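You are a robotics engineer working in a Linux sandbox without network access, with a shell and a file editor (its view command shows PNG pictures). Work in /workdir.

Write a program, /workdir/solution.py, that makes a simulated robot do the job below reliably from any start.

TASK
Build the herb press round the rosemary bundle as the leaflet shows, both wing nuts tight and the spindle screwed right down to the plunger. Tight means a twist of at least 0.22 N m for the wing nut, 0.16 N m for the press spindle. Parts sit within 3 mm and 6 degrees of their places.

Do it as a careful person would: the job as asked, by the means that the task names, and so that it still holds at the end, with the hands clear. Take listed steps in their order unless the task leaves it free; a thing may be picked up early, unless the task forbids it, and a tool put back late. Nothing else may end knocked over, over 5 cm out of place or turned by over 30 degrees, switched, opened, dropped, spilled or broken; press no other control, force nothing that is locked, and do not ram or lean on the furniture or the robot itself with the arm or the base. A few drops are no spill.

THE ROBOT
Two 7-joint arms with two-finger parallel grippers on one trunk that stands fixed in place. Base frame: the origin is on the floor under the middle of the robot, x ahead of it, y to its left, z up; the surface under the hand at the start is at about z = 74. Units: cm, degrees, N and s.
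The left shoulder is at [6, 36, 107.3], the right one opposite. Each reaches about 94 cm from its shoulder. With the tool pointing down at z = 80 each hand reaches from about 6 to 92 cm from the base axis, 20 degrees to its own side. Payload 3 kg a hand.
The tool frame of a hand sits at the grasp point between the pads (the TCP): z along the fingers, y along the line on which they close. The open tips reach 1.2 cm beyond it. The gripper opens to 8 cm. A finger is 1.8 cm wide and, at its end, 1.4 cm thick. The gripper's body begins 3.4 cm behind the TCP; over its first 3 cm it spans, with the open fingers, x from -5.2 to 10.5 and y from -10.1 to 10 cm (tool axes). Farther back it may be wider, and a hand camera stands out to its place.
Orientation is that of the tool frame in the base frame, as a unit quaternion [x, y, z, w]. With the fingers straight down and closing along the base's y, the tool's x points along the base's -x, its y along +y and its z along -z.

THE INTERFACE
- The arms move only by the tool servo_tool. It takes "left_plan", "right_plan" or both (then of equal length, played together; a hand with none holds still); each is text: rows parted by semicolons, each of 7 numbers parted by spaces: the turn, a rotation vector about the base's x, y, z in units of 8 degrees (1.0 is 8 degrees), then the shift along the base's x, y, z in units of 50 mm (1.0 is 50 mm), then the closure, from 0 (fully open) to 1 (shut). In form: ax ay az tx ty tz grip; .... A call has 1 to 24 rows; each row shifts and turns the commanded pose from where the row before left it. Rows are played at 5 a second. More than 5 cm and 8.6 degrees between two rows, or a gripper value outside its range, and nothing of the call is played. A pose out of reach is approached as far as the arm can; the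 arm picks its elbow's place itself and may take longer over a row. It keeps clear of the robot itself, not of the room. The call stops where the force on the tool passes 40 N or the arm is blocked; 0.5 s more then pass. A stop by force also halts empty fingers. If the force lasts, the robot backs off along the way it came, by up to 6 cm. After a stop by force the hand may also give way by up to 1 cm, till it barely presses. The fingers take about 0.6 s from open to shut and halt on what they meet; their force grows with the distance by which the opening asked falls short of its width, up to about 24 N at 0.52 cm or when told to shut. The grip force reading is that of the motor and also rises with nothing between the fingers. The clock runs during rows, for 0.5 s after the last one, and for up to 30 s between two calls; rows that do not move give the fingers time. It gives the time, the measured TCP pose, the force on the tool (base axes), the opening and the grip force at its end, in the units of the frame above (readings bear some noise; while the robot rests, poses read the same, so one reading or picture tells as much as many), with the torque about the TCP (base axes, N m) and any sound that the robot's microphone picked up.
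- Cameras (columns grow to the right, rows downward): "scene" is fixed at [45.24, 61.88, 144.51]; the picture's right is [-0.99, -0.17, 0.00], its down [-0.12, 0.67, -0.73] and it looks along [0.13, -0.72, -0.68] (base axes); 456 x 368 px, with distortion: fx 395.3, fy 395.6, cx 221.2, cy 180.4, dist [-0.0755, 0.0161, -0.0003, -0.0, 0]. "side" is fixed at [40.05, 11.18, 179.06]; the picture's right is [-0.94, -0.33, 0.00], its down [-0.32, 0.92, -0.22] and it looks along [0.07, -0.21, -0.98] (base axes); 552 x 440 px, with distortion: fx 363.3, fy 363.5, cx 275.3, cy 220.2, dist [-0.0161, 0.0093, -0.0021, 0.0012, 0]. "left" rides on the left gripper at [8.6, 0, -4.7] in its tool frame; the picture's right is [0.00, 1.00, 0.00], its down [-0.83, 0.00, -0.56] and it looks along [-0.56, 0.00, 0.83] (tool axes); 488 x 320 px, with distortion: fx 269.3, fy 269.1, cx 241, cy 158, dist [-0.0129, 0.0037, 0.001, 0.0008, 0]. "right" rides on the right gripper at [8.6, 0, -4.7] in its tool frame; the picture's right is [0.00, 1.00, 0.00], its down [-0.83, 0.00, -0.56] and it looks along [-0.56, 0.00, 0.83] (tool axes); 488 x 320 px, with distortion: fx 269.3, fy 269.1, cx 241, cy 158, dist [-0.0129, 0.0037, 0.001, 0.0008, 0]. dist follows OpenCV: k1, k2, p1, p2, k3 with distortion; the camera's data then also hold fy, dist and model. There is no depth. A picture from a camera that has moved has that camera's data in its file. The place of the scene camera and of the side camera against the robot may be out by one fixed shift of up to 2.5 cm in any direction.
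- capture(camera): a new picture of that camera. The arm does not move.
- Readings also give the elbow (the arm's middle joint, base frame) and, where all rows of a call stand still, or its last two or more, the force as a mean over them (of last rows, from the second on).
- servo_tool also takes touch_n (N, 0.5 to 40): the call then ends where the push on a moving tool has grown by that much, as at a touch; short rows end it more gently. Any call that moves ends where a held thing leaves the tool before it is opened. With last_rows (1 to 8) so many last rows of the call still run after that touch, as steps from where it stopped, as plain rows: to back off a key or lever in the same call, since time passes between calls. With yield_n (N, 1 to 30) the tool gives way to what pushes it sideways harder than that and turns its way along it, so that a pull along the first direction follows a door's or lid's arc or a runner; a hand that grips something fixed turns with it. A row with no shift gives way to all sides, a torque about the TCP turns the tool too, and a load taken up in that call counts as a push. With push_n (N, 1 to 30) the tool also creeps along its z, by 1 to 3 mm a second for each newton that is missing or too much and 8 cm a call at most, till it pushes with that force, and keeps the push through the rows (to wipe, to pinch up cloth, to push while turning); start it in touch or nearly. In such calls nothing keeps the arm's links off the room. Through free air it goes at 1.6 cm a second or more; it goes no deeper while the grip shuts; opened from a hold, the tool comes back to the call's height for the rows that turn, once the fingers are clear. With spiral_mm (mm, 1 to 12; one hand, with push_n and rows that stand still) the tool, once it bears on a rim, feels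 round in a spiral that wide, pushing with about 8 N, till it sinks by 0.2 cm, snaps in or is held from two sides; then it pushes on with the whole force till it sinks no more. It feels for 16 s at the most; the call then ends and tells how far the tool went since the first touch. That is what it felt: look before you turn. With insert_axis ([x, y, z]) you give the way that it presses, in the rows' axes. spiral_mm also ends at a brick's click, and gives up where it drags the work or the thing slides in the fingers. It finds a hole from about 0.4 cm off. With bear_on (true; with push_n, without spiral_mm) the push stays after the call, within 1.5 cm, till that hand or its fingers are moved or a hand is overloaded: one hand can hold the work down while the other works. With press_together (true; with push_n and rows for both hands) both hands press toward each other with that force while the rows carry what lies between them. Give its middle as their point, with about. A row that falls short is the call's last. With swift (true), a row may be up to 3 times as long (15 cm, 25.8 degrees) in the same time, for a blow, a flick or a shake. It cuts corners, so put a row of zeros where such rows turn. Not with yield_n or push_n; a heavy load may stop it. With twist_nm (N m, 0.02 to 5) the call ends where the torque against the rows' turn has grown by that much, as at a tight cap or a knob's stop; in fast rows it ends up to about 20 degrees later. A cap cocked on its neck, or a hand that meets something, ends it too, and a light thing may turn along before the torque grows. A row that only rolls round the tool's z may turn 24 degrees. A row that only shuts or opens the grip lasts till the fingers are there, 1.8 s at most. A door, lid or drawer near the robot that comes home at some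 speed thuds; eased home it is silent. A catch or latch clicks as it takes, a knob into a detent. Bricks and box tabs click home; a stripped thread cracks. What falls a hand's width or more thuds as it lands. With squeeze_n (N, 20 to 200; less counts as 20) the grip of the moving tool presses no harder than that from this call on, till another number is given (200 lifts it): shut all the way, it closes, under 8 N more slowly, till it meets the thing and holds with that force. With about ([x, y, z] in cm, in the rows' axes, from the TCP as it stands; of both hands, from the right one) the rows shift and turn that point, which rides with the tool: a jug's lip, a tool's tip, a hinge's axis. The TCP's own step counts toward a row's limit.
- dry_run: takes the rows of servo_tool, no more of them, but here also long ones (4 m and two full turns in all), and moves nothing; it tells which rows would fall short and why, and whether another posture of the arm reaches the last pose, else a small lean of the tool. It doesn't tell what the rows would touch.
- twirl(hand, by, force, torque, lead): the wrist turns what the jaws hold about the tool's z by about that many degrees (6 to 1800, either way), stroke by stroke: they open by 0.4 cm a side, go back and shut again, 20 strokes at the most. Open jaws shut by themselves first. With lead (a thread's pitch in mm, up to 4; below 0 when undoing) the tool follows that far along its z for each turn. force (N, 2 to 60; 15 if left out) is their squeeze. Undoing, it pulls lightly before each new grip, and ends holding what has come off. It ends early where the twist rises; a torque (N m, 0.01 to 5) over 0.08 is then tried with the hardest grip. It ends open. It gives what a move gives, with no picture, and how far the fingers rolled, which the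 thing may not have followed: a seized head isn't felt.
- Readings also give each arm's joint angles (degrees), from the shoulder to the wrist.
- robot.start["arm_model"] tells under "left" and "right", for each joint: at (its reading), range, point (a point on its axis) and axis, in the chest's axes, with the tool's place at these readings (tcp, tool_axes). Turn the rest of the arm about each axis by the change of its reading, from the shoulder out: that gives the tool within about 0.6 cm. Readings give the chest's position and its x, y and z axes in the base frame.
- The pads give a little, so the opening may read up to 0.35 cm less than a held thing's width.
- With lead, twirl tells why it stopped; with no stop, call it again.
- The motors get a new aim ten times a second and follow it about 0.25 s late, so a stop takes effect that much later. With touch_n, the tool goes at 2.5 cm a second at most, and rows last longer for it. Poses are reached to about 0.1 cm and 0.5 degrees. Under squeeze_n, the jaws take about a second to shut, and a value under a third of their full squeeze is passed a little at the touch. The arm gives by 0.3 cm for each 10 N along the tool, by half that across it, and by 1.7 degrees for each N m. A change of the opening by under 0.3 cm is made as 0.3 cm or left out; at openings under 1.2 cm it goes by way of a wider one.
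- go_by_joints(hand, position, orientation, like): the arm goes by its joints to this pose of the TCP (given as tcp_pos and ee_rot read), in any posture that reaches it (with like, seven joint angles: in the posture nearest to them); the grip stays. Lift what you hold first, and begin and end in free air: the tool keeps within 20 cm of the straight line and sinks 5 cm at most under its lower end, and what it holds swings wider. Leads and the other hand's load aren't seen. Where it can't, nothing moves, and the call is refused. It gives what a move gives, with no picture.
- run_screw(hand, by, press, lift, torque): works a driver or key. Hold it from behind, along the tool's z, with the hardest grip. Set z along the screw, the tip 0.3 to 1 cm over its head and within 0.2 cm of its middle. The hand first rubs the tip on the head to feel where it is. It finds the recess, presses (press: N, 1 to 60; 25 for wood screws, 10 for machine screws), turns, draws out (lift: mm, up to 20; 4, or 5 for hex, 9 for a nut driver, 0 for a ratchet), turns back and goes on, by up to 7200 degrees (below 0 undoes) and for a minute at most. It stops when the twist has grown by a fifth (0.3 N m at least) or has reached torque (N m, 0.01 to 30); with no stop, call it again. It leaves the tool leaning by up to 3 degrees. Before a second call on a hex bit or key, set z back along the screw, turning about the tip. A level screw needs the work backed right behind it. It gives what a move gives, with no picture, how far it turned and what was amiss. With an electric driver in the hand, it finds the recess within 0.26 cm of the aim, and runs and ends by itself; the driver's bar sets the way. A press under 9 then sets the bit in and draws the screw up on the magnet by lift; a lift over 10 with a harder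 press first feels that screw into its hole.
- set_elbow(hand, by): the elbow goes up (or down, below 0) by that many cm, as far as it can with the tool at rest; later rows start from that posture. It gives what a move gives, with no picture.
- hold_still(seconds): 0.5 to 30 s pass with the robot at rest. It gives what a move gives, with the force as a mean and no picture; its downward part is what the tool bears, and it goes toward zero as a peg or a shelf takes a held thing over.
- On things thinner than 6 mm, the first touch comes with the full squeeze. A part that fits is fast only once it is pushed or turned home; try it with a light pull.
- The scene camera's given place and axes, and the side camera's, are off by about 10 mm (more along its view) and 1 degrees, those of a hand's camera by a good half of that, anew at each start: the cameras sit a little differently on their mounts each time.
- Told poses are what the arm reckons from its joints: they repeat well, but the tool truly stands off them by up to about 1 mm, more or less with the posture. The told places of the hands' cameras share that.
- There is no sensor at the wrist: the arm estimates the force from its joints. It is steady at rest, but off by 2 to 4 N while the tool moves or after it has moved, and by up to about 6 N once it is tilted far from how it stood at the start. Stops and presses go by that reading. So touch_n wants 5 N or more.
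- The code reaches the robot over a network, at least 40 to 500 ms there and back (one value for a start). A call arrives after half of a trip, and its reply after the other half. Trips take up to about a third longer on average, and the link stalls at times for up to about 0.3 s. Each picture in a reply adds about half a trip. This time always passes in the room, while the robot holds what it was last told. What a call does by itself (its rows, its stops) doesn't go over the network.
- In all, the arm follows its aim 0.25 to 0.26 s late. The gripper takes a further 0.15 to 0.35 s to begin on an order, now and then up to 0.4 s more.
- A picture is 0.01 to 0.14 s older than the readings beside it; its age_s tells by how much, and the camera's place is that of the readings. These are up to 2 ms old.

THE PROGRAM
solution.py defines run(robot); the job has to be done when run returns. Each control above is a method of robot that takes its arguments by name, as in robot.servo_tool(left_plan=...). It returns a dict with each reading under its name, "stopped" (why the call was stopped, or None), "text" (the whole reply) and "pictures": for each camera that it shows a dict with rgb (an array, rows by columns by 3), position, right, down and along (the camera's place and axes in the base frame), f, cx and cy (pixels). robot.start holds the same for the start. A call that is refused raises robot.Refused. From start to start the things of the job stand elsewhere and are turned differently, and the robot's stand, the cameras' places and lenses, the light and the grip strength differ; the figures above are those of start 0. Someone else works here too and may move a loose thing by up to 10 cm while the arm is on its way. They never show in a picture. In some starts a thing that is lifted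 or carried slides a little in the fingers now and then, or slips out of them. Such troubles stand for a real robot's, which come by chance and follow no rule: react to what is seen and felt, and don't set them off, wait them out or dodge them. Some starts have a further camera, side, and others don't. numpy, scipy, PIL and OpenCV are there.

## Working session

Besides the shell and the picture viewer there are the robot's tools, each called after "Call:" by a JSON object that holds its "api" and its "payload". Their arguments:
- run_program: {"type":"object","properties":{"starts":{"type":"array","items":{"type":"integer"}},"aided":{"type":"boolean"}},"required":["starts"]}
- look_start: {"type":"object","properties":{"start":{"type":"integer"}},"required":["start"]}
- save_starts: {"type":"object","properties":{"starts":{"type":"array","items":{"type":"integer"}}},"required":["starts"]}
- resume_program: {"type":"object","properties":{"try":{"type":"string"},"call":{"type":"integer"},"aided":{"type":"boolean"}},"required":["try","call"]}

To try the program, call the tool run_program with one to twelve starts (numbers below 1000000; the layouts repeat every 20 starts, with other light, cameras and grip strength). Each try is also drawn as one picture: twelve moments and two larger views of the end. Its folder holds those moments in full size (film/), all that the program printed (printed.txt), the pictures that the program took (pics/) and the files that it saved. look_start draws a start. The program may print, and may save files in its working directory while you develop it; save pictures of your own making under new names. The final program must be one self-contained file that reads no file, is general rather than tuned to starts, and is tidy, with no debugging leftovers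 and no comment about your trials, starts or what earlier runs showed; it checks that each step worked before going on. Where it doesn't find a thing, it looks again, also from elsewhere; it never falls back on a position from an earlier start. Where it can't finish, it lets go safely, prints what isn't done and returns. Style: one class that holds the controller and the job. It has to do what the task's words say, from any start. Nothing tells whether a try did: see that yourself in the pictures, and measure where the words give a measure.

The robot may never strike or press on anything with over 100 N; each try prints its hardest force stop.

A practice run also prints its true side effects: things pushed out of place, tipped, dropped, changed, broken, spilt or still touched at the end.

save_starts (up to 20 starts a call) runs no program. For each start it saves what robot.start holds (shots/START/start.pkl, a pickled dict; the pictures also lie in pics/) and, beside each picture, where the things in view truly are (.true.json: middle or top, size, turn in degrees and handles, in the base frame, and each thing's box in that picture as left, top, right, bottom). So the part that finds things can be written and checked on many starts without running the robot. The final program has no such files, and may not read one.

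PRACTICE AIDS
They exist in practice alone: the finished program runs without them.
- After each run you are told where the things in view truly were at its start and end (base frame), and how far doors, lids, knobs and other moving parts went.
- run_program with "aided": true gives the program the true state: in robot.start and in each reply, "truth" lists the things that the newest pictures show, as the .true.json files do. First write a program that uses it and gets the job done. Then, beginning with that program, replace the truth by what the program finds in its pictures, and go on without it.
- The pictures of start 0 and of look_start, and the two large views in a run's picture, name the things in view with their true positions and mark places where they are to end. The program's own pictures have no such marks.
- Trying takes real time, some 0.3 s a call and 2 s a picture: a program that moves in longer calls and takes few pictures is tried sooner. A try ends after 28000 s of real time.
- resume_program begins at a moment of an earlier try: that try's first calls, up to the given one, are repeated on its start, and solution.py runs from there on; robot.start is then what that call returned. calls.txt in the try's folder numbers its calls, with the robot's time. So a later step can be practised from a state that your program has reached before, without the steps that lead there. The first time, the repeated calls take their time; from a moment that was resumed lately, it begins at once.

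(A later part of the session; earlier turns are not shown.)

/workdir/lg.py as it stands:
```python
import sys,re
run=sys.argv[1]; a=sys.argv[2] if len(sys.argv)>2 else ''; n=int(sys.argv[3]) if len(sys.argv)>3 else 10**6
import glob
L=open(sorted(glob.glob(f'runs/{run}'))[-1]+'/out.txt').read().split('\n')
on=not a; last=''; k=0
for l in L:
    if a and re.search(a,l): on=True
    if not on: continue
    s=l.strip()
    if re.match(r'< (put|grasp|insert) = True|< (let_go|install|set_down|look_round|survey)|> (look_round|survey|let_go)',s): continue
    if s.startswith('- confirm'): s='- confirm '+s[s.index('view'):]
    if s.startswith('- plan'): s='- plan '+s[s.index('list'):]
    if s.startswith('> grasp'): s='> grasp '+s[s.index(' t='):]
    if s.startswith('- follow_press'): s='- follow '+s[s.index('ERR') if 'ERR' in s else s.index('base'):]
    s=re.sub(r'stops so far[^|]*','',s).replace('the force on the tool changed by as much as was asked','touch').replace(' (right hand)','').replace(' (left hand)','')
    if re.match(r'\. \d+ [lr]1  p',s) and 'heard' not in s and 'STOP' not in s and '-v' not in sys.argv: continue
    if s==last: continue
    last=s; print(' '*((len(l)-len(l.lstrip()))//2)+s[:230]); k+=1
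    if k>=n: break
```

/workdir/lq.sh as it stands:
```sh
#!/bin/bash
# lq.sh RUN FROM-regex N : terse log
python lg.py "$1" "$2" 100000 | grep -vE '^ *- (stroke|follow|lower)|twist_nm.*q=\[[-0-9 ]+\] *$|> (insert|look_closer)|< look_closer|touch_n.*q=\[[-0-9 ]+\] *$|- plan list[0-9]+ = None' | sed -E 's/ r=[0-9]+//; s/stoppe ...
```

View /workdir/v/a.png

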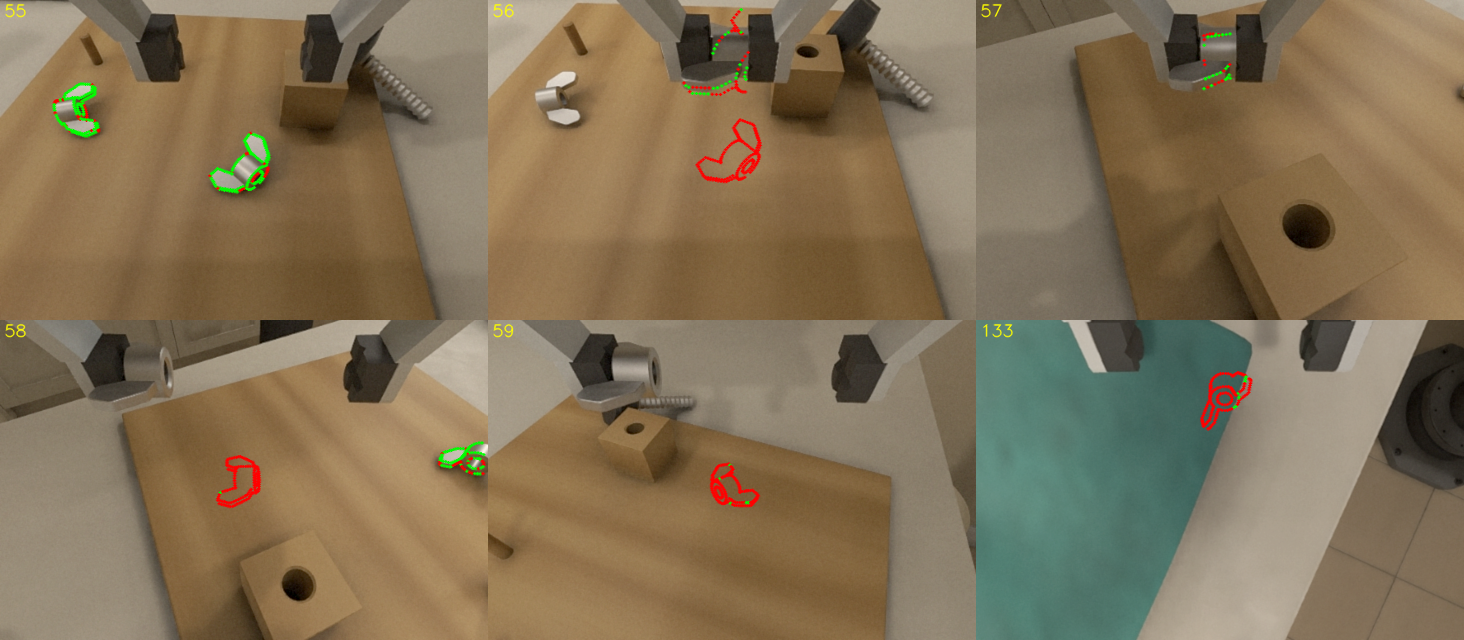

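```bash
cd /workdir && cat t57.py; python t57.py '02[0-2]_*' 2>&1 | tail -40; cat ed.py; cat t55.py
```

```text
from lab2 import *
for d in sorted(glob.glob('runs/02[12]_*')):
    L=Log(os.path.basename(d)); T={}
    for l in L.raw:
        for t in l['truth'] or []: T[t['name']]=t
    b=np.array(T['press base']['centre'][:2])
    print(d[5:],' '.join(f"{k} {np.linalg.norm(np.array(T[TRUE[k]]['centre'][:2])-b):.2f}" for k in ('pan','disc','tube','bundle','plunger','crossbar','spindle')))
L=Log('022_start231')
for k in (27,33,34,37,38,41,42):
    print(k,[(t['name'][-6:],t['centre'][:2]) for t in L.raw[k]['truth'] if t['name'] in [TRUE[x] for x in ('base','pan','disc','tube','bundle')]])
021_start200 pan 0.10 disc 0.20 tube 0.22 bundle 0.14 plunger 0.20 crossbar 0.10 spindle 0.10
021_start201 pan 0.00 disc 0.14 tube 0.14 bundle 0.36 plunger 0.10 crossbar 0.00 spindle 0.00
021_start203 pan 0.00 disc 0.00 tube 0.00 bundle 0.22 plunger 0.10 crossbar 0.14 spindle 0.14
021_start205 pan 0.00 disc 0.14 tube 0.14 bundle 0.22 plunger 0.28 crossbar 0.10 spindle 43.54
021_start207 pan 0.10 disc 0.10 tube 0.00 bundle 0.00 plunger 0.10 crossbar 33.52 spindle 41.96
021_start208 pan 0.14 disc 0.14 tube 0.10 bundle 0.22 plunger 0.10 crossbar 0.14 spindle 0.14
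021_start209 pan 0.10 disc 0.20 tube 0.10 bundle 0.10 plunger 0.10 crossbar 0.10 spindle 38.26
021_start210 pan 0.00 disc 0.00 tube 0.10 bundle 0.22 plunger 0.00 crossbar 0.00 spindle 0.00
021_start214 pan 0.00 disc 0.00 tube 0.00 bundle 0.22 plunger 0.00 crossbar 0.10 spindle 0.10
021_start215 pan 0.00 disc 0.10 tube 0.10 bundle 0.10 plunger 0.10 crossbar 0.00 spindle 43.57
021_start218 pan 0.00 disc 45.96 tube 39.89 bundle 29.63 plunger 22.53 crossbar 39.67 spindle 38.02
021_start219 pan 0.10 disc 0.14 tube 0.14 bundle 0.36 plunger 0.22 crossbar 0.00 spindle 36.73
022_start205 pan 0.00 disc 0.10 tube 0.10 bundle 0.20 plunger 0.14 crossbar 0.10 spindle 0.10
022_start207 pan 0.00 disc 0.00 tube 0.10 bundle 0.22 plunger 0.10 crossbar 0.10 spindle 0.10
022_start209 pan 0.00 disc 0.00 tube 0.10 bundle 0.22 plunger 0.00 crossbar 0.00 spindle 0.00
022_start215 pan 0.10 disc 0.14 tube 0.14 bundle 0.14 plunger 0.00 crossbar 0.10 spindle 0.10
022_start222 pan 0.14 disc 0.14 tube 0.14 bundle 0.00 plunger 0.10 crossbar 0.00 spindle 0.00
022_start224 pan 0.10 disc 0.10 tube 0.14 bundle 0.14 plunger 0.10 crossbar 0.10 spindle 0.10
022_start226 pan 0.00 disc 0.10 tube 0.14 bundle 0.10 plunger 0.22 crossbar 0.00 spindle 25.22
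022_start231 pan 0.10 disc 0.22 tube 0.28 bundle 0.41 plunger 17.39 crossbar 43.24 spindle 38.55
022_start232 pan 0.00 disc 0.10 tube 0.10 bundle 0.10 plunger 0.10 crossbar 0.00 spindle 0.00
022_start233 pan 0.00 disc 0.00 tube 0.10 bundle 0.10 plunger 0.10 crossbar 0.00 spindle 0.00
022_start236 pan 0.00 disc 0.10 tube 0.00 bundle 0.10 plunger 0.10 crossbar 0.00 spindle 0.00
022_start237 pan 0.00 disc 0.10 tube 0.10 bundle 0.14 plunger 0.14 crossbar 0.00 spindle 0.00
27 [('s base', [63.8, 2.8]), ('ip pan', [63.8, 2.8]), ('n disc', [63.8, 2.8]), ('e tube', [63.9, 2.9]), ('bundle', [69.1, 28.7])]
33 [('s base', [63.8, 2.8]), ('ip pan', [63.8, 2.8]), ('n disc', [63.8, 2.8]), ('e tube', [63.9, 2.9]), ('bundle', [63.9, 2.8])]
34 [('s base', [63.8, 2.8]), ('ip pan', [63.8, 2.9]), ('n disc', [63.9, 3.0]), ('e tube', [63.9, 3.0]), ('bundle', [63.9, 3.2])]
37 [('s base', [63.8, 2.8]), ('ip pan', [63.8, 2.9]), ('n disc', [63.9, 3.0]), ('e tube', [63.9, 3.0]), ('bundle', [63.9, 3.2])]
38 [('s base', [63.8, 2.8]), ('ip pan', [63.8, 2.9]), ('n disc', [63.9, 3.0]), ('e tube', [63.9, 3.0]), ('bundle', [63.9, 3.2])]
41 [('s base', [63.8, 2.8]), ('ip pan', [63.8, 2.9]), ('n disc', [63.9, 3.0]), ('e tube', [63.9, 3.0]), ('bundle', [63.9, 3.2])]
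42 [('s base', [63.8, 2.8]), ('ip pan', [63.8, 2.9]), ('n disc', [63.9, 3.0]), ('e tube', [63.9, 3.0]), ('bundle', [63.9, 3.2])]
def sub(path, *pairs):
    s=open(path).read()
    for a,b in pairs:
        assert s.count(a)==1,(path,a,s.count(a))
        s=s.replace(a,b)
    open(path,'w').write(s)
def method(path,name,text):
    import re
    s=open(path).read()
    m=re.search(r'^( *)def '+name+r'\(.*?(?=^\1(def |# |class )|^(def |[A-Z_]+[ ,])|\Z)',s,re.S|re.M); assert m,name
    old=m.group(0); tail=old[len(old.rstrip('\n')):]
    s=s[:m.start()]+(text.strip('\n')+tail if text.strip() else '')+s[m.end():]
    open(path,'w').write(s)
# whole job planned offline from a logged survey
from lab2 import *
from multiprocessing import Pool
def simulate(p,part,target,out,n=6):
    for _ in range(n):
        pk=p.pickups(part)
        for i,g in enumerate(chain([target],p.stopovers(part,target),[None])):
            w=p.plan(part,pk,g)
            if w: break
        if not w: out.append('NOWAY'); return False
        part.pose=part.pose@w.flip; held=inverse(w.tool)@part.pose
        if not g:
            spots=p.lying_spots(part,part.pose)+p.clear_spots(part,part.pose)[:3]
            g=next((s for s in [*([] if w.grip.rough else p.stopovers(part,target)),*spots] if p.placements(w.hand,held,w.grip.opening,s,p.scene(part))),None)
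            if not g: out.append('NOSPOT'); return False
            out.append('rough')
        end=p.placements(w.hand,held,w.grip.opening,g,p.scene(part))[0]
        part.pose=goal_pose(g,end.yaw); p.working=w.hand
        out.append(f'{w.hand[0]}{w.grip.lean or ""}:{w.cost:.1f}>{"" if g is target else f"BAR{g.offset[0,3]:.0f}/" if g.mate.kind=="crossbar" else "blk" if g.offset[2,3]>2 else "brd"}{end.cost:.1f}')
        if g is target:
            part.mate=g.mate
            if g.thread: part.pose=shifted(part.pose,-Z*g.thread.depth)
            return True
    out.append('LOOP')
def one(d):
    L=Log(os.path.basename(d)); t0=time.time()
    if len(L.raw)<17: return
    p=L.press(16); b=p.part('base'); sh=p.wanted_shift(); out=[r2(sh[:2],0)]
    if np.linalg.norm(sh)>=1.5:
        sh=sh+unit(sh); scene=p.scene(b)
        ways=[way for way in p.pickups(b) if all(np.isfinite(pose_cost(way.hand, shifted(way.tool, sh * share), 2, scene)) for share in (0.33, 0.66, 1))]
        out.append(f'drag {len(ways)} {ways[0].cost:.1f}' if ways else 'NODRAG')
        if ways: b.pose=shifted(b.pose,sh)
    for kind,T in zip(ORDER,p.places()):
        part=next(q for q in p.loose() if q.kind==kind); out.append('|'+kind[:3])
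        if not simulate(p,part,T,out):
            part.pose=goal_pose(T); part.mate=T.mate
    print(d[5:],' '.join(out),'%.0fs'%(time.time()-t0),flush=True)
if __name__=='__main__':
    ds=[d for pat in sys.argv[1:] for d in sorted(glob.glob('runs/'+pat)) if os.path.exists(d+'/log.pkl')]
    with Pool(2) as P: P.map(one,ds,1)
```

```bash
cd /workdir && ./lq.sh 022_start226 'install spindle' 40 260; ./lq.sh 022_start236 'install spindle' 40 260
```

```text
> install spindle [69.68 -40.89 76.33] tilt 74.7 sc 0.84 ERR [-0.52 -0.29 0.03] ttilt 75 yaw 17/70 on crossbar [0.0 0.0 1.6] t=739.4 n=405
 - plan list12 = way(r [69.5 -40.5 76.7] lean 0 roll 75 str 56 glean 75 at [0.5 0.0 3.7] cost 5.5)
 > grasp  t=739.4 n=407
  - confirm view82 = False spindle [69.68 -40.89 76.33] tilt 74.7 sc 0.84 ERR [-0.52 -0.29 0.03] ttilt 75 yaw 17/70 rate 0.41
 < grasp = False
 > find spindle [69.68 -40.89 76.33] tilt 74.7 sc 0.00 ERR [-0.52 -0.29 0.03] ttilt 75 yaw 17/70 t=749.2 n=409
 < find = True spindle [70.21 -40.67 76.29] tilt 74.7 sc 1.00 ERR [0.01 -0.07 -0.01] ttilt 75 yaw 31/70
 - plan list6 = way(r [69.5 -39.3 76.4] lean 15 roll 66 str 54 glean 90 at [0.5 0.0 2.6] cost 5.3)
 > grasp  t=762.6 n=418
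  - confirm view86 = True spindle [70.21 -40.66 76.29] tilt 74.8 sc 1.00 ERR [0.01 -0.06 -0.01] ttilt 75 yaw 31/70 rate 0.82
  . 423 r1 {'squeeze_n': 200} p=[69.45, -39.29, 76.36] F=[0.6, -1.2, 0.3] M=0.16 w=1.04 g=37.4 q=[-1 110 -31 25 -92]
 - measure_load view87 = True spindle [70.20 -40.62 82.24] tilt 74.8 sc 1.00 ERR [-0.00 0.08 -0.06] ttilt 76 yaw 32/71 held [-2.60 -0.00 0.50] ax [1.00 0.00 -0.00] 0.98 []
 > put on right board [5.0 -4.5 0.8] t=778.0 n=425
  - measure_load view88 = True spindle [66.82 -37.70 79.25] tilt 74.7 sc 1.00 ERR [-0.08 0.10 -0.05] ttilt 76 yaw 31/70 held [-2.60 -0.00 0.50] ax [1.00 0.00 -0.00] 0.96 []
  - confirm view89 = True spindle [66.84 -37.81 76.40] tilt 74.7 sc 1.00 ERR [-0.16 -0.11 -0.00] ttilt 75 yaw 35/57 rate 0.59
 - plan list44 = way(r [67.1 -38.2 77.0] lean 0 roll 78 str 53 glean 75 at [0.5 0.0 4.7] cost 3.1)
 > grasp  t=788.7 n=437
  - confirm view90 = True spindle [66.97 -37.82 76.40] tilt 74.7 sc 1.00 ERR [-0.03 -0.12 -0.00] ttilt 75 yaw 36/57 rate 0.61
  . 442 r1 {'squeeze_n': 200} p=[67.23, -38.28, 77.0] F=[-0.8, -0.3, 0.1] M=0.16 w=1.06 g=37.5 q=[11 111 -13 31 -115]
 - measure_load view91 = True spindle [66.91 -37.91 82.38] tilt 75.1 sc 1.00 ERR [0.11 -0.11 -0.02] ttilt 79 yaw 36/48 held [-4.44 0.00 1.69] ax [0.97 -0.00 -0.26] 0.59 [0.59]
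 > put on crossbar [0.0 0.0 1.6] t=799.6 n=444
  - measure_load view92 = True spindle [71.81 -2.13 95.21] tilt 0.3 sc 1.00 ERR [0.01 0.07 0.31] ttilt 4 yaw 63/104 held [-4.19 -0.04 1.62] ax [0.97 0.00 -0.26] 0.51 [0.49]
    . 451 r9 {'touch_n': 6} p=[71.48, -1.89, 93.0] F=[0.1, 0.0, 0.1] M=0.3 w=1.04 g=37.7 q=[6 85 -87 78 -50] STOP touch;
    . 452 r6 {'touch_n': 6} p=[71.47, -1.89, 93.0] F=[0.1, -0.2, 0.4] M=0.48 w=1.04 g=38.1 q=[6 86 -87 78 -50] STOP touch;
  < insert = False
  - measure_load view93 = False spindle [71.79 -2.01 95.24] tilt 0.2 sc 1.00 ERR [-0.01 -0.01 0.64] ttilt 0 yaw 63/93 held [-4.19 -0.04 1.62] ax [0.97 0.00 -0.26] 0.48 [0.41]
 < put = False
 > set_down on crossbar [0.0 0.0 1.6] t=815.6 n=457
  > put on right board [8.0 3.0 3.0] t=815.6 n=457
   . 459 r24  p=[71.71, -1.33, 97.13] F=[-1.6, 2.2, 3.2] M=0.03 w=0.0 g=30.2 q=[12 86 -67 64 -27] STOP | the force on the tool passed its limit at 40 N (the readings are from after the stop); the commanded pose is 
  < put = False
 > find spindle [72.04 -1.38 96.61] tilt 42.8 sc 0.00 ERR [1.24 3.72 4.41] ttilt 0 yaw 37/74 t=820.9 n=460
    . 579 elbow right [7.12, -27.1, 138.7] q=[-33 -11 76 150 13 32 59] t=1111.5 ['right hand out of reach, approached as far as the arm can: row 1', '
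 < find = True spindle [73.90 -9.75 77.33] tilt 84.0 sc 1.00 ERR [3.10 -4.65 -14.87] ttilt 0 yaw -25/74
 > make_room spindle [73.90 -9.75 77.33] tilt 84.0 sc 1.00 ERR [3.10 -4.65 -14.87] ttilt 0 yaw -25/74 t=1129.1 n=589
 < make_room = None
 > find spindle [73.90 -9.75 77.33] tilt 84.0 sc 0.00 ERR [3.10 -4.65 -14.87] ttilt 0 yaw -25/74 t=1129.1 n=589
    . 592 r10  p=[68.84, -12.98, 91.37] F=[-0.8, -1.2, 0.4] M=0.04 w=8.0 g=0.0 q=[18 101 -14 48 10]  heard: thud, thud | 
 < find = True spindle [90.95 -21.75 75.53] tilt 74.3 sc 1.00 ERR [-0.05 0.05 -0.07] ttilt 75 yaw -88/-88
 > make_room spindle [90.95 -21.75 75.53] tilt 74.3 sc 1.00 ERR [-0.05 0.05 -0.07] ttilt 75 yaw -88/-88 t=1176.7 n=608
> install spindle [68.85 -36.61 76.43] tilt 74.6 sc 0.83 ERR [0.15 -0.11 0.03] ttilt 75 yaw 121/144 on crossbar [0.0 0.0 1.6] t=997.6 n=566
 - plan list6 = way(r [71.6 -34.9 77.6] lean 0 roll -14 str 57 glean -75 at [-0.3 0.0 7.5] cost 4.0)
 > grasp  t=997.6 n=567
  - confirm view126 = True spindle [68.89 -36.66 76.43] tilt 74.5 sc 0.83 ERR [0.19 -0.16 0.03] ttilt 75 yaw 123/144 rate 0.6
  . 572 r1 {'squeeze_n': 200} p=[71.52, -34.99, 77.66] F=[-0.8, -1.6, 0.5] M=0.0 w=4.5 g=20.0 q=[8 101 -9 35 -26]
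 - measure_load view127 = True spindle [68.97 -36.80 82.05] tilt 70.9 sc 0.83 ERR [0.17 0.10 -0.25] ttilt 75 yaw 124/142 held [7.01 -0.31 2.89] ax [-0.95 0.04 -0.32] 0.91 []
 > set_down on crossbar [0.0 0.0 1.6] t=1015.6 n=574
  > put on right board [7.5 10.5 0.8] t=1015.6 n=574
   - measure_load view128 = True spindle [73.90 -34.91 79.47] tilt 70.7 sc 0.83 ERR [0.10 -0.11 -0.23] ttilt 75 yaw 50/68 held [7.01 -0.31 2.89] ax [-0.95 0.04 -0.32] 0.93 []
   - confirm view129 = True spindle [73.89 -34.71 76.65] tilt 70.8 sc 0.83 ERR [-0.31 -0.51 0.25] ttilt 75 yaw 48/61 rate 0.48
 - plan list52 = way(r [74.2 -35.0 77.3] lean 4 roll 92 str 59 glean 75 at [0.5 0.0 4.7] cost 3.3)
 > grasp  t=1028.1 n=586
  - confirm view130 = True spindle [74.01 -34.76 76.65] tilt 70.8 sc 1.00 ERR [-0.19 -0.56 0.25] ttilt 75 yaw 51/61 rate 0.46
  . 592 r1 {'squeeze_n': 200} p=[74.32, -35.01, 77.36] F=[-1.0, -1.6, 0.5] M=-0.02 w=1.08 g=19.8 q=[23 95 -32 38 -122]
 - measure_load view131 = True spindle [74.18 -34.87 82.72] tilt 73.5 sc 1.00 ERR [0.28 -0.17 0.42] ttilt 75 yaw 50/66 held [-4.25 -0.12 1.47] ax [0.98 0.02 -0.21] 0.81 []
 > put on crossbar [0.0 0.0 1.6] t=1044.2 n=594
  - measure_load view132 = True spindle [68.95 1.87 94.96] tilt 0.3 sc 1.00 ERR [0.05 -0.33 0.46] ttilt 2 yaw -177/-126 held [-4.25 -0.12 1.47] ax [0.98 0.02 -0.21] 0.81 []
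    . 602 r9 {'touch_n': 6} p=[68.92, 1.53, 93.26] F=[-0.2, -1.8, -0.9] M=0.05 w=1.07 g=19.9 q=[34 88 64 62 51] STOP touch;
    . 603 r8 {'touch_n': 6} p=[68.92, 1.54, 93.26] F=[-0.4, -1.8, -0.8] M=0.01 w=1.07 g=20.0 q=[34 88 64 62 51] STOP touch;
  < insert = False
  - measure_load view133 = True spindle [68.75 2.01 94.55] tilt 13.5 sc 1.00 ERR [0.05 -0.09 0.05] ttilt 14 yaw 175/-128 held [-4.71 -0.04 0.64] ax [1.00 0.01 0.02] 0.82 [0.82]
  - confirm view133 = False crossbar [68.81 1.95 87.51] tilt 0.0 sc 1.00 ERR [0.01 -0.15 0.01] ttilt 0 yaw -27/153 rate 0.14
 < put = False
 > set_down on crossbar [0.0 0.0 1.6] t=1064.2 n=607
  > put on right board [8.0 3.0 3.0] t=1064.2 n=607
   - measure_load view134 = True spindle [66.37 -34.29 84.93] tilt 0.1 sc 1.00 ERR [-0.03 -0.09 0.03] ttilt 1 yaw 172/-129 held [-4.71 -0.04 0.64] ax [1.00 0.01 0.02] 1.09 []
   MISSED view135 spindle [66.45 -34.58 81.10] tilt 0.0 sc 0.00 ERR [0.05 0.42 2.20] ttilt 0 yaw 173/-143
   - confirm view135 = False spindle [66.45 -34.58 81.10] tilt 0.0 sc 0.00 ERR [0.05 0.42 2.20] ttilt 0 yaw 173/-143 rate 0.06
 > find spindle [66.45 -34.58 81.10] tilt 0.0 sc 0.00 ERR [0.05 0.42 2.20] ttilt 0 yaw 173/-143 t=1083.9 n=618
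 < find = True spindle [66.45 -34.98 78.95] tilt 0.0 sc 1.00 ERR [0.05 0.02 0.05] ttilt 0 yaw 37/-143
 - plan list5 = way(r [66.5 -35.0 82.5] lean 0 roll -9 str 52 glean 0 at [0.0 0.0 7.6] cost 0.0)
 > grasp  t=1095.5 n=626
  - confirm view139 = True spindle [66.45 -34.98 78.95] tilt 0.0 sc 1.00 ERR [0.05 0.02 0.05] ttilt 0 yaw 37/-143 rate 1.11
  . 631 r1 {'squeeze_n': 200} p=[66.42, -35.05, 82.45] F=[0.2, -1.1, 0.5] M=0.04 w=4.55 g=19.5 q=[6 115 -5 34 -32]
 - measure_load view140 = True spindle [66.43 -34.97 84.96] tilt 0.2 sc 1.00 ERR [0.03 -0.07 0.06] ttilt 0 yaw 37/-143 held [-0.00 0.00 7.60] ax [-0.00 0.00 -1.00] 1.03 []
 > put on crossbar [0.0 0.0 1.6] t=1110.0 n=633
  - measure_load view141 = True spindle [68.89 1.91 94.99] tilt 0.1 sc 1.00 ERR [-0.01 -0.09 0.09] ttilt 1 yaw 33/-146 held [-0.00 0.00 7.60] ax [-0.00 0.00 -1.00] 1.08 []
    . 639 r9 {'touch_n': 6} p=[68.76, 2.01, 95.81] F=[0.7, -2.1, -0.3] M=0.07 w=4.55 g=19.9 q=[13 77 -10 64 4] STOP touch;
  . 640 r3 {'push_n': 8, 'spiral_mm': 4, 'insert_axis': [0, 0, -1]} p=[68.75, 2.0, 95.8] F=[0.8, 0.7, -1.4] M=0.0 w=4.55 g=20.2 q=[13 78 -10 63 4] STOP the right tool went since the first touch: [-0.01, -0.01, -0.01] | stopped in ro
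  - confirm view142 = True spindle [68.84 2.06 92.31] tilt 0.0 sc 1.00 ERR [0.04 0.06 0.01] ttilt 0 yaw 33/-147 rate 1.08
```

```bash
cd /workdir && grep -n -B7 -A6 'passed its limit' runs/022_start207/out.txt | cut -c1-250; echo; grep -n -B7 -A6 'passed its limit' runs/022_start209/out.txt | cut -c1-250; grep -c . runs/022_*/calls.txt; grep -h "push_n" runs/022_*/out.txt | cut -c1-330
```

```text
458-  - plan nut [68.65 -18.90 75.59] tilt 88.6 sc 1.00 ERR [0.05 0.00 -0.01] ttilt 90 yaw 123/123 list47 = way(r [68.9 -18.7 76.1] lean 1 roll -26 str 57 glean -90 at [0.0 0.0 1.4] cost 1.9) 
459-  > grasp nut [68.65 -18.90 75.59] tilt 88.6 sc 1.00 ERR [0.05 0.00 -0.01] ttilt 90 yaw 123/123 way(r [68.9 -18.7 76.1] lean 1 roll -26 str 57 glean -90 at [0.0 0.0 1.4] cost 1.9) t=634.6 n=366 r=2247
460-    - confirm nut [68.65 -18.91 75.59] tilt 89.2 sc 1.00 ERR [0.05 -0.01 -0.01] ttilt 90 yaw 123/123 view87 = True nut [68.65 -18.91 75.59] tilt 89.2 sc 1.00 ERR [0.05 -0.01 -0.01] ttilt 90 yaw 123/123 rate 1.08
461-    . 369 r1  p=[68.92, -18.8, 80.56] F=[0.3, 1.0, -0.3] M=0.01 w=5.59 g=0.0 q=[17 103 -18 38 -8]  
462-    . 370 r9 {'touch_n': 9} p=[68.98, -18.73, 76.03] F=[-0.5, 1.8, 1.7] M=0.24 w=5.59 g=0.3 q=[16 101 -20 35 -6]  
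463-    . 371 r1 {'squeeze_n': 200} p=[68.98, -18.75, 76.03] F=[-0.3, 1.1, 0.7] M=0.14 w=3.76 g=22.9 q=[16 101 -20 35 -6]  
464-  < grasp = True 
465:  . 372 r5 {'touch_n': 15} p=[68.98, -18.71, 76.04] F=[-3.0, 1.9, 4.0] M=-0.23 w=3.76 g=23.6 q=[16 101 -20 35 -6] STOP stops so far: 1, the hardest at 40 N | stopped in row 1 (right hand): the force on the tool passed its limit at 40 N (the readi
466-  . 373 r1 {'touch_n': 20} p=[68.88, -18.76, 76.06] F=[-0.4, 1.8, -2.0] M=-0.11 w=3.76 g=23.7 q=[16 101 -20 35 -6]  stops so far: 1, the hardest at 40 N
467-  . 374 r1  p=[68.88, -18.76, 76.06] F=[-0.6, 1.7, -2.6] M=-0.1 w=5.54 g=0.1 q=[16 101 -20 34 -6]  stops so far: 1, the hardest at 40 N
468-  > find nut [68.65 -18.91 75.59] tilt 89.2 sc 0.00 ERR [0.05 0.09 -0.01] ttilt 90 yaw 123/123 t=650.8 n=375 r=2277
469-    > look_closer nut [68.65 -18.91 75.59] tilt 89.2 sc 0.00 ERR [0.05 0.09 -0.01] ttilt 90 yaw 123/123 list14 t=650.8 n=375 r=2277
470-      > look_round [68.65 -18.91 75.59] 18.47 t=650.8 n=375 r=2277
471-      < look_round = list3 

392-  < find = True nut [61.64 -37.03 75.62] tilt 88.2 sc 1.00 ERR [-0.06 -0.03 0.02] ttilt 90 yaw -137/-136
393-  - plan nut [61.64 -37.03 75.62] tilt 88.2 sc 1.00 ERR [-0.06 -0.03 0.02] ttilt 90 yaw -137/-136 list13 = None 
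394-  - plan nut [61.64 -37.03 75.62] tilt 88.2 sc 1.00 ERR [-0.06 -0.03 0.02] ttilt 90 yaw -137/-136 list13 = way(r [61.4 -36.8 76.3] lean 18 roll -99 str 44 glean 70 at [0.0 0.0 1.4] cost 2.3) 
395-  > grasp nut [61.64 -37.03 75.62] tilt 88.2 sc 1.00 ERR [-0.06 -0.03 0.02] ttilt 90 yaw -137/-136 way(r [61.4 -36.8 76.3] lean 18 roll -99 str 44 glean 70 at [0.0 0.0 1.4] cost 2.3) t=560.6 n=316 r=2129
396-    - confirm nut [61.64 -37.02 75.60] tilt 88.4 sc 1.00 ERR [-0.06 -0.02 -0.00] ttilt 90 yaw -137/-136 view68 = True nut [61.64 -37.02 75.60] tilt 88.4 sc 1.00 ERR [-0.06 -0.02 -0.00] ttilt 90 yaw -137/-136 rate 1.08
397-    . 319 r1  p=[61.42, -36.77, 80.83] F=[1.2, 1.0, -0.8] M=-0.01 w=5.6 g=0.0 q=[-15 131 -33 12 79]  
398-    . 320 r9 {'touch_n': 9} p=[61.41, -36.74, 76.29] F=[0.6, -0.2, -0.6] M=0.08 w=5.6 g=0.0 q=[-18 129 -34 8 82]  
399:    . 321 r1 {'squeeze_n': 200} p=[61.5, -36.78, 76.54] F=[0.5, 0.4, -1.2] M=0.21 w=1.5 g=40.8 q=[-18 129 -34 7 82] STOP stops so far: 1, the hardest at 40 N | stopped in row 1 (right hand): the force on the tool passed its limit at 40 N (the rea
400-  < grasp = True 
401-  . 322 r5 {'touch_n': 15} p=[61.47, -36.7, 82.59] F=[0.0, 1.2, -1.6] M=-0.01 w=1.5 g=40.8 q=[-16 132 -32 14 78]  stops so far: 1, the hardest at 40 N
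402-  - measure_load view69 = True nut [61.71 -36.97 81.93] tilt 88.8 sc 1.00 ERR [-0.49 0.33 -0.57] ttilt 60 yaw -137/103 held [-1.11 -0.00 1.09] ax [0.94 -0.00 -0.34] x [0.11 -0.95 0.31] 0.56 [0.56]
403-  > put on right board [8.7 2.3 4.3] t=576.7 n=323 r=2163
404-    - measure_load view70 = True nut [63.47 -41.82 81.54] tilt 9.9 sc 1.00 ERR [-0.03 -0.12 -0.16] ttilt 29 yaw -114/87 held [-1.81 -0.04 0.93] ax [0.87 0.03 -0.49] x [-0.36 -0.66 -0.67] 0.67 [0.67]
405-    - follow_press list1 = None base [54.77 -4.26 81.44] tilt 0.0 sc 1.02 ERR [-0.03 -0.06 -0.06] ttilt 0 yaw 24/-155 fit 0.47 basescore 1.02
runs/022_start205/calls.txt:475
runs/022_start207/calls.txt:595
runs/022_start209/calls.txt:517
runs/022_start215/calls.txt:496
runs/022_start222/calls.txt:478
runs/022_start224/calls.txt:594
runs/022_start226/calls.txt:634
runs/022_start231/calls.txt:312
runs/022_start232/calls.txt:884
runs/022_start233/calls.txt:508
runs/022_start236/calls.txt:702
runs/022_start237/calls.txt:745
    . 411 r3 {'push_n': 8, 'spiral_mm': 4, 'insert_axis': [0, 0, -1]} p=[58.54, -13.78, 92.98] F=[-1.1, -0.6, 0.7] M=0.35 w=1.05 g=41.9 q=[20 89 -62 113 -33] STOP the right tool went since the first touch: [0.0, 0.0, -0.01] | stopped in row 3 (right hand): it sank and bears again, or is held from two sides; the commanded pose is
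    . 540 r3 {'push_n': 8, 'spiral_mm': 4, 'insert_axis': [0, 0, -1]} p=[65.37, 2.44, 92.76] F=[-1.5, -2.8, 2.3] M=0.29 w=1.07 g=23.1 q=[7 68 76 102 51] STOP the right tool went since the first touch: [0.01, 0.01, 0.0] | stops so far: 1, the hardest at 40 N | stopped in row 3 (right hand): it sank and bears again, or is held fro
    . 461 r3 {'push_n': 8, 'spiral_mm': 4, 'insert_axis': [0, 0, -1]} p=[54.67, -3.82, 92.93] F=[-0.6, 4.3, -2.5] M=-0.24 w=1.05 g=40.4 q=[1 98 -60 97 -38] STOP the right tool went since the first touch: [0.0, 0.0, 0.0] | stops so far: 1, the hardest at 40 N | stopped in row 3 (right hand): it sank and bears again, or is held fr
    . 431 r3 {'push_n': 8, 'spiral_mm': 4, 'insert_axis': [0, 0, -1]} p=[62.85, 8.12, 90.76] F=[5.9, 7.4, 4.0] M=0.04 w=1.05 g=41.0 q=[14 83 -99 97 -44]  the right tool went since the first touch: [-0.01, -0.02, -0.01]
    . 424 r3 {'push_n': 8, 'spiral_mm': 4, 'insert_axis': [0, 0, -1]} p=[58.78, 7.43, 93.12] F=[0.9, 3.0, -1.0] M=-0.07 w=1.04 g=43.5 q=[17 82 -80 99 -46] STOP the right tool went since the first touch: [-0.01, -0.01, 0.0] | stopped in row 3 (right hand): it sank and bears again, or is held from two sides; the commanded pose is 
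    . 540 r3 {'push_n': 8, 'spiral_mm': 4, 'insert_axis': [0, 0, -1]} p=[62.37, -6.26, 95.85] F=[1.4, 0.6, 0.9] M=-0.09 w=4.52 g=28.0 q=[18 106 -9 52 19] STOP the right tool went since the first touch: [-0.01, -0.01, 0.0] | stopped in row 3 (right hand): it sank and bears again, or is held from two sides; the commanded pose is n
    . 828 r3 {'push_n': 8, 'spiral_mm': 4, 'insert_axis': [0, 0, -1]} p=[68.72, -10.54, 92.74] F=[0.7, -2.7, 0.0] M=-0.04 w=1.04 g=45.1 q=[136 93 115 117 45] STOP the right tool went since the first touch: [-0.01, -0.01, 0.0] | stopped in row 3 (right hand): it sank and bears again, or is held from two sides; the commanded pose 
    . 443 r3 {'push_n': 8, 'spiral_mm': 4, 'insert_axis': [0, 0, -1]} p=[54.91, 9.88, 92.81] F=[-1.1, -3.5, 5.6] M=0.32 w=1.04 g=42.2 q=[4 92 -77 86 -45]  the right tool went since the first touch: [0.01, 0.01, -0.01]
    . 640 r3 {'push_n': 8, 'spiral_mm': 4, 'insert_axis': [0, 0, -1]} p=[68.75, 2.0, 95.8] F=[0.8, 0.7, -1.4] M=0.0 w=4.55 g=20.2 q=[13 78 -10 63 4] STOP the right tool went since the first touch: [-0.01, -0.01, -0.01] | stopped in row 3 (right hand): it sank and bears again, or is held from two sides; the commanded pose is now 
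    . 689 r3 {'push_n': 8, 'spiral_mm': 4, 'insert_axis': [0, 0, -1]} p=[60.25, 10.42, 93.04] F=[0.3, -3.9, -0.9] M=0.15 w=1.1 g=21.5 q=[-5 78 76 90 50] STOP the right tool went since the first touch: [0.0, 0.01, 0.0] | stopped in row 3 (right hand): it sank and bears again, or is held from two sides; the commanded pose is now t
```

```bash
cd /workdir && ./lq.sh 022_start236 'install crossbar' 60 230
```

```text
> install crossbar [49.61 -16.28 75.58] tilt 27.5 sc 1.15 ERR [0.01 -0.08 0.08] ttilt 28 yaw 83/-97 on base [0.0 0.0 12.6] t=361.0 n=211
 - plan list12 = way(r [49.6 -16.3 76.1] lean 13 roll 9 str 38 glean 0 at [0.0 0.0 1.0] cost 3.0)
 > grasp  t=361.0 n=212
  - confirm view61 = True crossbar [49.60 -16.26 75.59] tilt 27.6 sc 1.15 ERR [-0.00 -0.06 0.09] ttilt 28 yaw 83/-97 rate 1.24
  . 217 r1 {'squeeze_n': 200} p=[49.57, -16.27, 76.08] F=[0.0, -1.8, 0.0] M=-0.05 w=3.4 g=20.2 q=[19 136 -77 14 5]
 - measure_load view62 = True crossbar [48.28 -16.15 81.42] tilt 27.7 sc 1.15 ERR [-0.02 -0.05 0.02] ttilt 28 yaw 83/-97 held [-0.00 -0.17 1.34] ax [0.00 0.26 -0.97] 1.27 [1.03]
 > set_down on base [0.0 0.0 12.6] t=375.4 n=219
  > put on right board [-2.5 -12.0 0.8] t=375.4 n=219
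   - measure_load view63 = True crossbar [52.91 -22.14 79.22] tilt 27.5 sc 1.15 ERR [0.01 -0.04 0.02] ttilt 28 yaw 82/-98 held [-0.00 -0.17 1.34] ax [0.00 0.26 -0.97] 1.25 [1.08]
   - confirm view64 = True crossbar [53.03 -22.24 76.36] tilt 27.6 sc 1.15 ERR [-0.07 -0.04 0.66] ttilt 0 yaw 82/-98 rate 0.62
 - plan list12 = way(r [53.0 -22.2 76.2] lean 2 roll 22 str 42 glean 0 at [0.0 0.0 1.0] cost 3.8)
 > grasp  t=385.9 n=230
  - confirm view65 = True crossbar [53.13 -22.31 76.36] tilt 27.6 sc 1.00 ERR [0.03 -0.11 0.66] ttilt 0 yaw 83/-98 rate 0.45
  . 235 r1 {'squeeze_n': 200} p=[53.11, -22.31, 76.24] F=[-0.5, -0.1, 1.5] M=-0.15 w=3.2 g=20.0 q=[31 133 -40 25 -39]
 - measure_load view66 = True crossbar [53.34 -22.27 82.03] tilt 19.9 sc 1.00 ERR [-0.06 -0.07 0.33] ttilt 0 yaw 82/-98 held [-0.05 -0.30 1.02] ax [-0.00 0.38 -0.93] 1.13 [1.04]
 > set_down on base [0.0 0.0 12.6] t=398.1 n=237
  > put on right board [-2.5 -12.0 0.8] t=398.1 n=237
   - measure_load view67 = True crossbar [52.92 -22.19 79.02] tilt 19.5 sc 1.00 ERR [0.02 -0.09 0.32] ttilt 1 yaw 82/-98 held [-0.05 -0.30 1.02] ax [-0.00 0.38 -0.93] 1.10 [1.14]
   - confirm view68 = True crossbar [53.16 -22.21 76.22] tilt 19.7 sc 1.00 ERR [0.16 -0.11 0.52] ttilt 0 yaw 82/-98 rate 0.66
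 - plan list5 = way(r [53.1 -22.2 76.7] lean 10 roll 24 str 45 glean 0 at [0.0 0.0 1.0] cost 3.6)
 > grasp  t=408.4 n=248
  - confirm view69 = True crossbar [53.20 -22.25 76.22] tilt 19.7 sc 1.00 ERR [0.20 -0.15 0.52] ttilt 0 yaw 83/-98 rate 0.47
  . 253 r1 {'squeeze_n': 200} p=[53.18, -22.23, 76.83] F=[-0.2, -0.1, -0.7] M=0.01 w=3.26 g=20.1 q=[36 129 -31 36 -47]
 - measure_load view70 = True crossbar [54.09 -22.23 82.03] tilt 8.4 sc 1.00 ERR [-0.01 -0.03 0.43] ttilt 0 yaw 83/-98 held [-0.13 -0.25 1.58] ax [0.04 0.32 -0.95] 1.05 [1.01]
 > set_down on base [0.0 0.0 12.6] t=420.8 n=255
  > put on right board [-2.5 -12.0 0.8] t=420.8 n=255
   . 257 elbow right [25.2, -35.1, 133.71] q=[-6 22 20 130 -7 40 -64] t=422.7 ['right hand out of reach, approached as far as the arm can: row 1']
   - measure_load view71 = True crossbar [52.94 -22.28 79.07] tilt 8.6 sc 1.00 ERR [0.04 0.02 0.47] ttilt 1 yaw 83/-98 held [-0.13 -0.25 1.58] ax [0.04 0.32 -0.95] 1.14 []
   MISSED view72 nut [63.96 -18.27 75.68] tilt 89.2 sc 0.00 ERR [0.06 -0.07 0.08] ttilt 90 yaw 69/70
   - confirm view72 = True crossbar [53.08 -22.41 76.23] tilt 8.4 sc 1.00 ERR [0.18 -0.11 0.53] ttilt 0 yaw 82/-98 rate 0.71
 > find nut [63.96 -18.27 75.68] tilt 89.2 sc 0.00 ERR [0.06 -0.07 0.08] ttilt 90 yaw 69/70 t=432.8 n=266
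 < find = True nut [63.98 -18.26 75.62] tilt 89.9 sc 1.00 ERR [0.08 -0.06 0.02] ttilt 90 yaw 70/70
 - plan list18 = way(r [53.0 -22.4 76.7] lean 8 roll 20 str 39 glean 0 at [0.0 0.0 1.4] cost 1.2)
 > grasp  t=444.1 n=274
  - confirm view76 = True crossbar [52.90 -22.54 76.23] tilt 8.4 sc 1.00 ERR [-0.00 -0.24 0.53] ttilt 0 yaw 82/-98 rate 0.75
  . 279 r1 {'squeeze_n': 200} p=[52.84, -22.57, 76.73] F=[0.3, -0.7, 0.2] M=0.03 w=3.25 g=20.2 q=[5 140 -34 5 -38]
 - measure_load view77 = True crossbar [52.08 -22.55 81.74] tilt 8.4 sc 1.00 ERR [-0.02 -0.35 0.14] ttilt 0 yaw 82/-98 held [0.09 -0.00 1.86] ax [-0.01 0.00 -1.00] 0.89 [0.99]
 > put on base [0.0 0.0 12.6] t=456.4 n=281
  - measure_load view78 = True crossbar [68.88 2.13 92.41] tilt 0.3 sc 1.00 ERR [0.28 -0.17 0.11] ttilt 8 yaw 153/-27 held [0.09 -0.00 1.86] ax [-0.01 0.00 -1.00] 0.84 []
    . 287 r17 {'touch_n': 6} p=[68.89, 2.01, 90.79] F=[1.1, -1.8, -0.9] M=0.0 w=3.22 g=20.2 q=[32 77 -26 62 -109] STOP touch;
    . 288 r13 {'touch_n': 6} p=[68.86, 2.01, 90.82] F=[0.7, -0.9, -0.5] M=0.01 w=3.2 g=20.0 q=[32 78 -26 61 -109] STOP touch;
  < insert = False
  - measure_load view79 = True crossbar [69.23 2.00 92.36] tilt 3.2 sc 1.00 ERR [0.03 -0.00 0.06] ttilt 4 yaw -27/153 held [-0.20 0.05 1.89] ax [-0.00 -0.06 -1.00] 1.22 [0.98]
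  - confirm view80 = True crossbar [68.87 1.96 87.50] tilt 0.0 sc 1.00 ERR [0.07 -0.04 0.00] ttilt 0 yaw -27/153 rate 0.99
> install nut [63.98 -18.26 75.62] tilt 89.9 sc 1.00 ERR [0.08 -0.06 0.02] ttilt 90 yaw 70/70 on base [-7.8 0.0 14.8] t=486.4 n=300
 - plan list78 = way(r [64.3 -18.4 76.3] lean 20 roll 106 str 59 glean 70 at [0.0 0.0 1.4] cost 2.7)
 > grasp  t=486.4 n=302
  - confirm view81 = True nut [63.98 -18.27 75.61] tilt 89.7 sc 1.00 ERR [0.08 -0.07 0.01] ttilt 90 yaw 70/70 rate 1.12
  . 308 r1 {'squeeze_n': 200} p=[64.31, -18.41, 76.29] F=[-0.9, -0.5, 0.3] M=0.06 w=3.76 g=20.0 q=[28 97 -13 55 -139]
 - measure_load view82 = True nut [63.96 -18.29 81.62] tilt 89.5 sc 1.00 ERR [0.06 -0.09 0.02] ttilt 90 yaw 69/69 held [-1.10 0.00 1.09] ax [0.94 -0.00 -0.34] 1.31 []
 > put on right board [8.7 2.3 4.3] t=505.9 n=310
  . 312 r24  p=[64.3, -18.41, 88.02] F=[-0.7, -0.6, 1.7] M=0.03 w=0.1 g=0.1 q=[9 114 -4 42 -22] STOP the held thing left the tool
 < put = False
 > find nut [64.37 -18.27 87.31] tilt 69.8 sc 0.00 ERR [0.97 -7.67 11.91] ttilt 32 yaw -55/2 t=511.0 n=313
 < find = True nut [63.20 -8.88 74.84] tilt 90.4 sc 1.00 ERR [-0.00 0.02 0.04] ttilt 90 yaw 149/-31
 - plan list28 = way(r [63.4 -8.6 75.2] lean 0 roll -12 str 56 glean -90 at [0.0 0.0 1.4] cost 2.0)
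 > grasp  t=549.6 n=333
  - confirm view93 = True nut [63.17 -8.89 74.85] tilt 90.2 sc 1.00 ERR [-0.03 0.01 0.05] ttilt 90 yaw 149/-31 rate 0.96
  . 338 r1 {'squeeze_n': 200} p=[63.35, -8.63, 75.25] F=[1.0, -0.9, -0.1] M=0.05 w=3.76 g=19.9 q=[14 104 -18 33 -22]
 - measure_load view94 = True nut [63.14 -8.89 80.86] tilt 90.3 sc 1.00 ERR [0.04 0.01 0.06] ttilt 90 yaw 149/-31 held [1.40 0.00 0.38] ax [-1.00 -0.00 -0.00] 1.03 []
```

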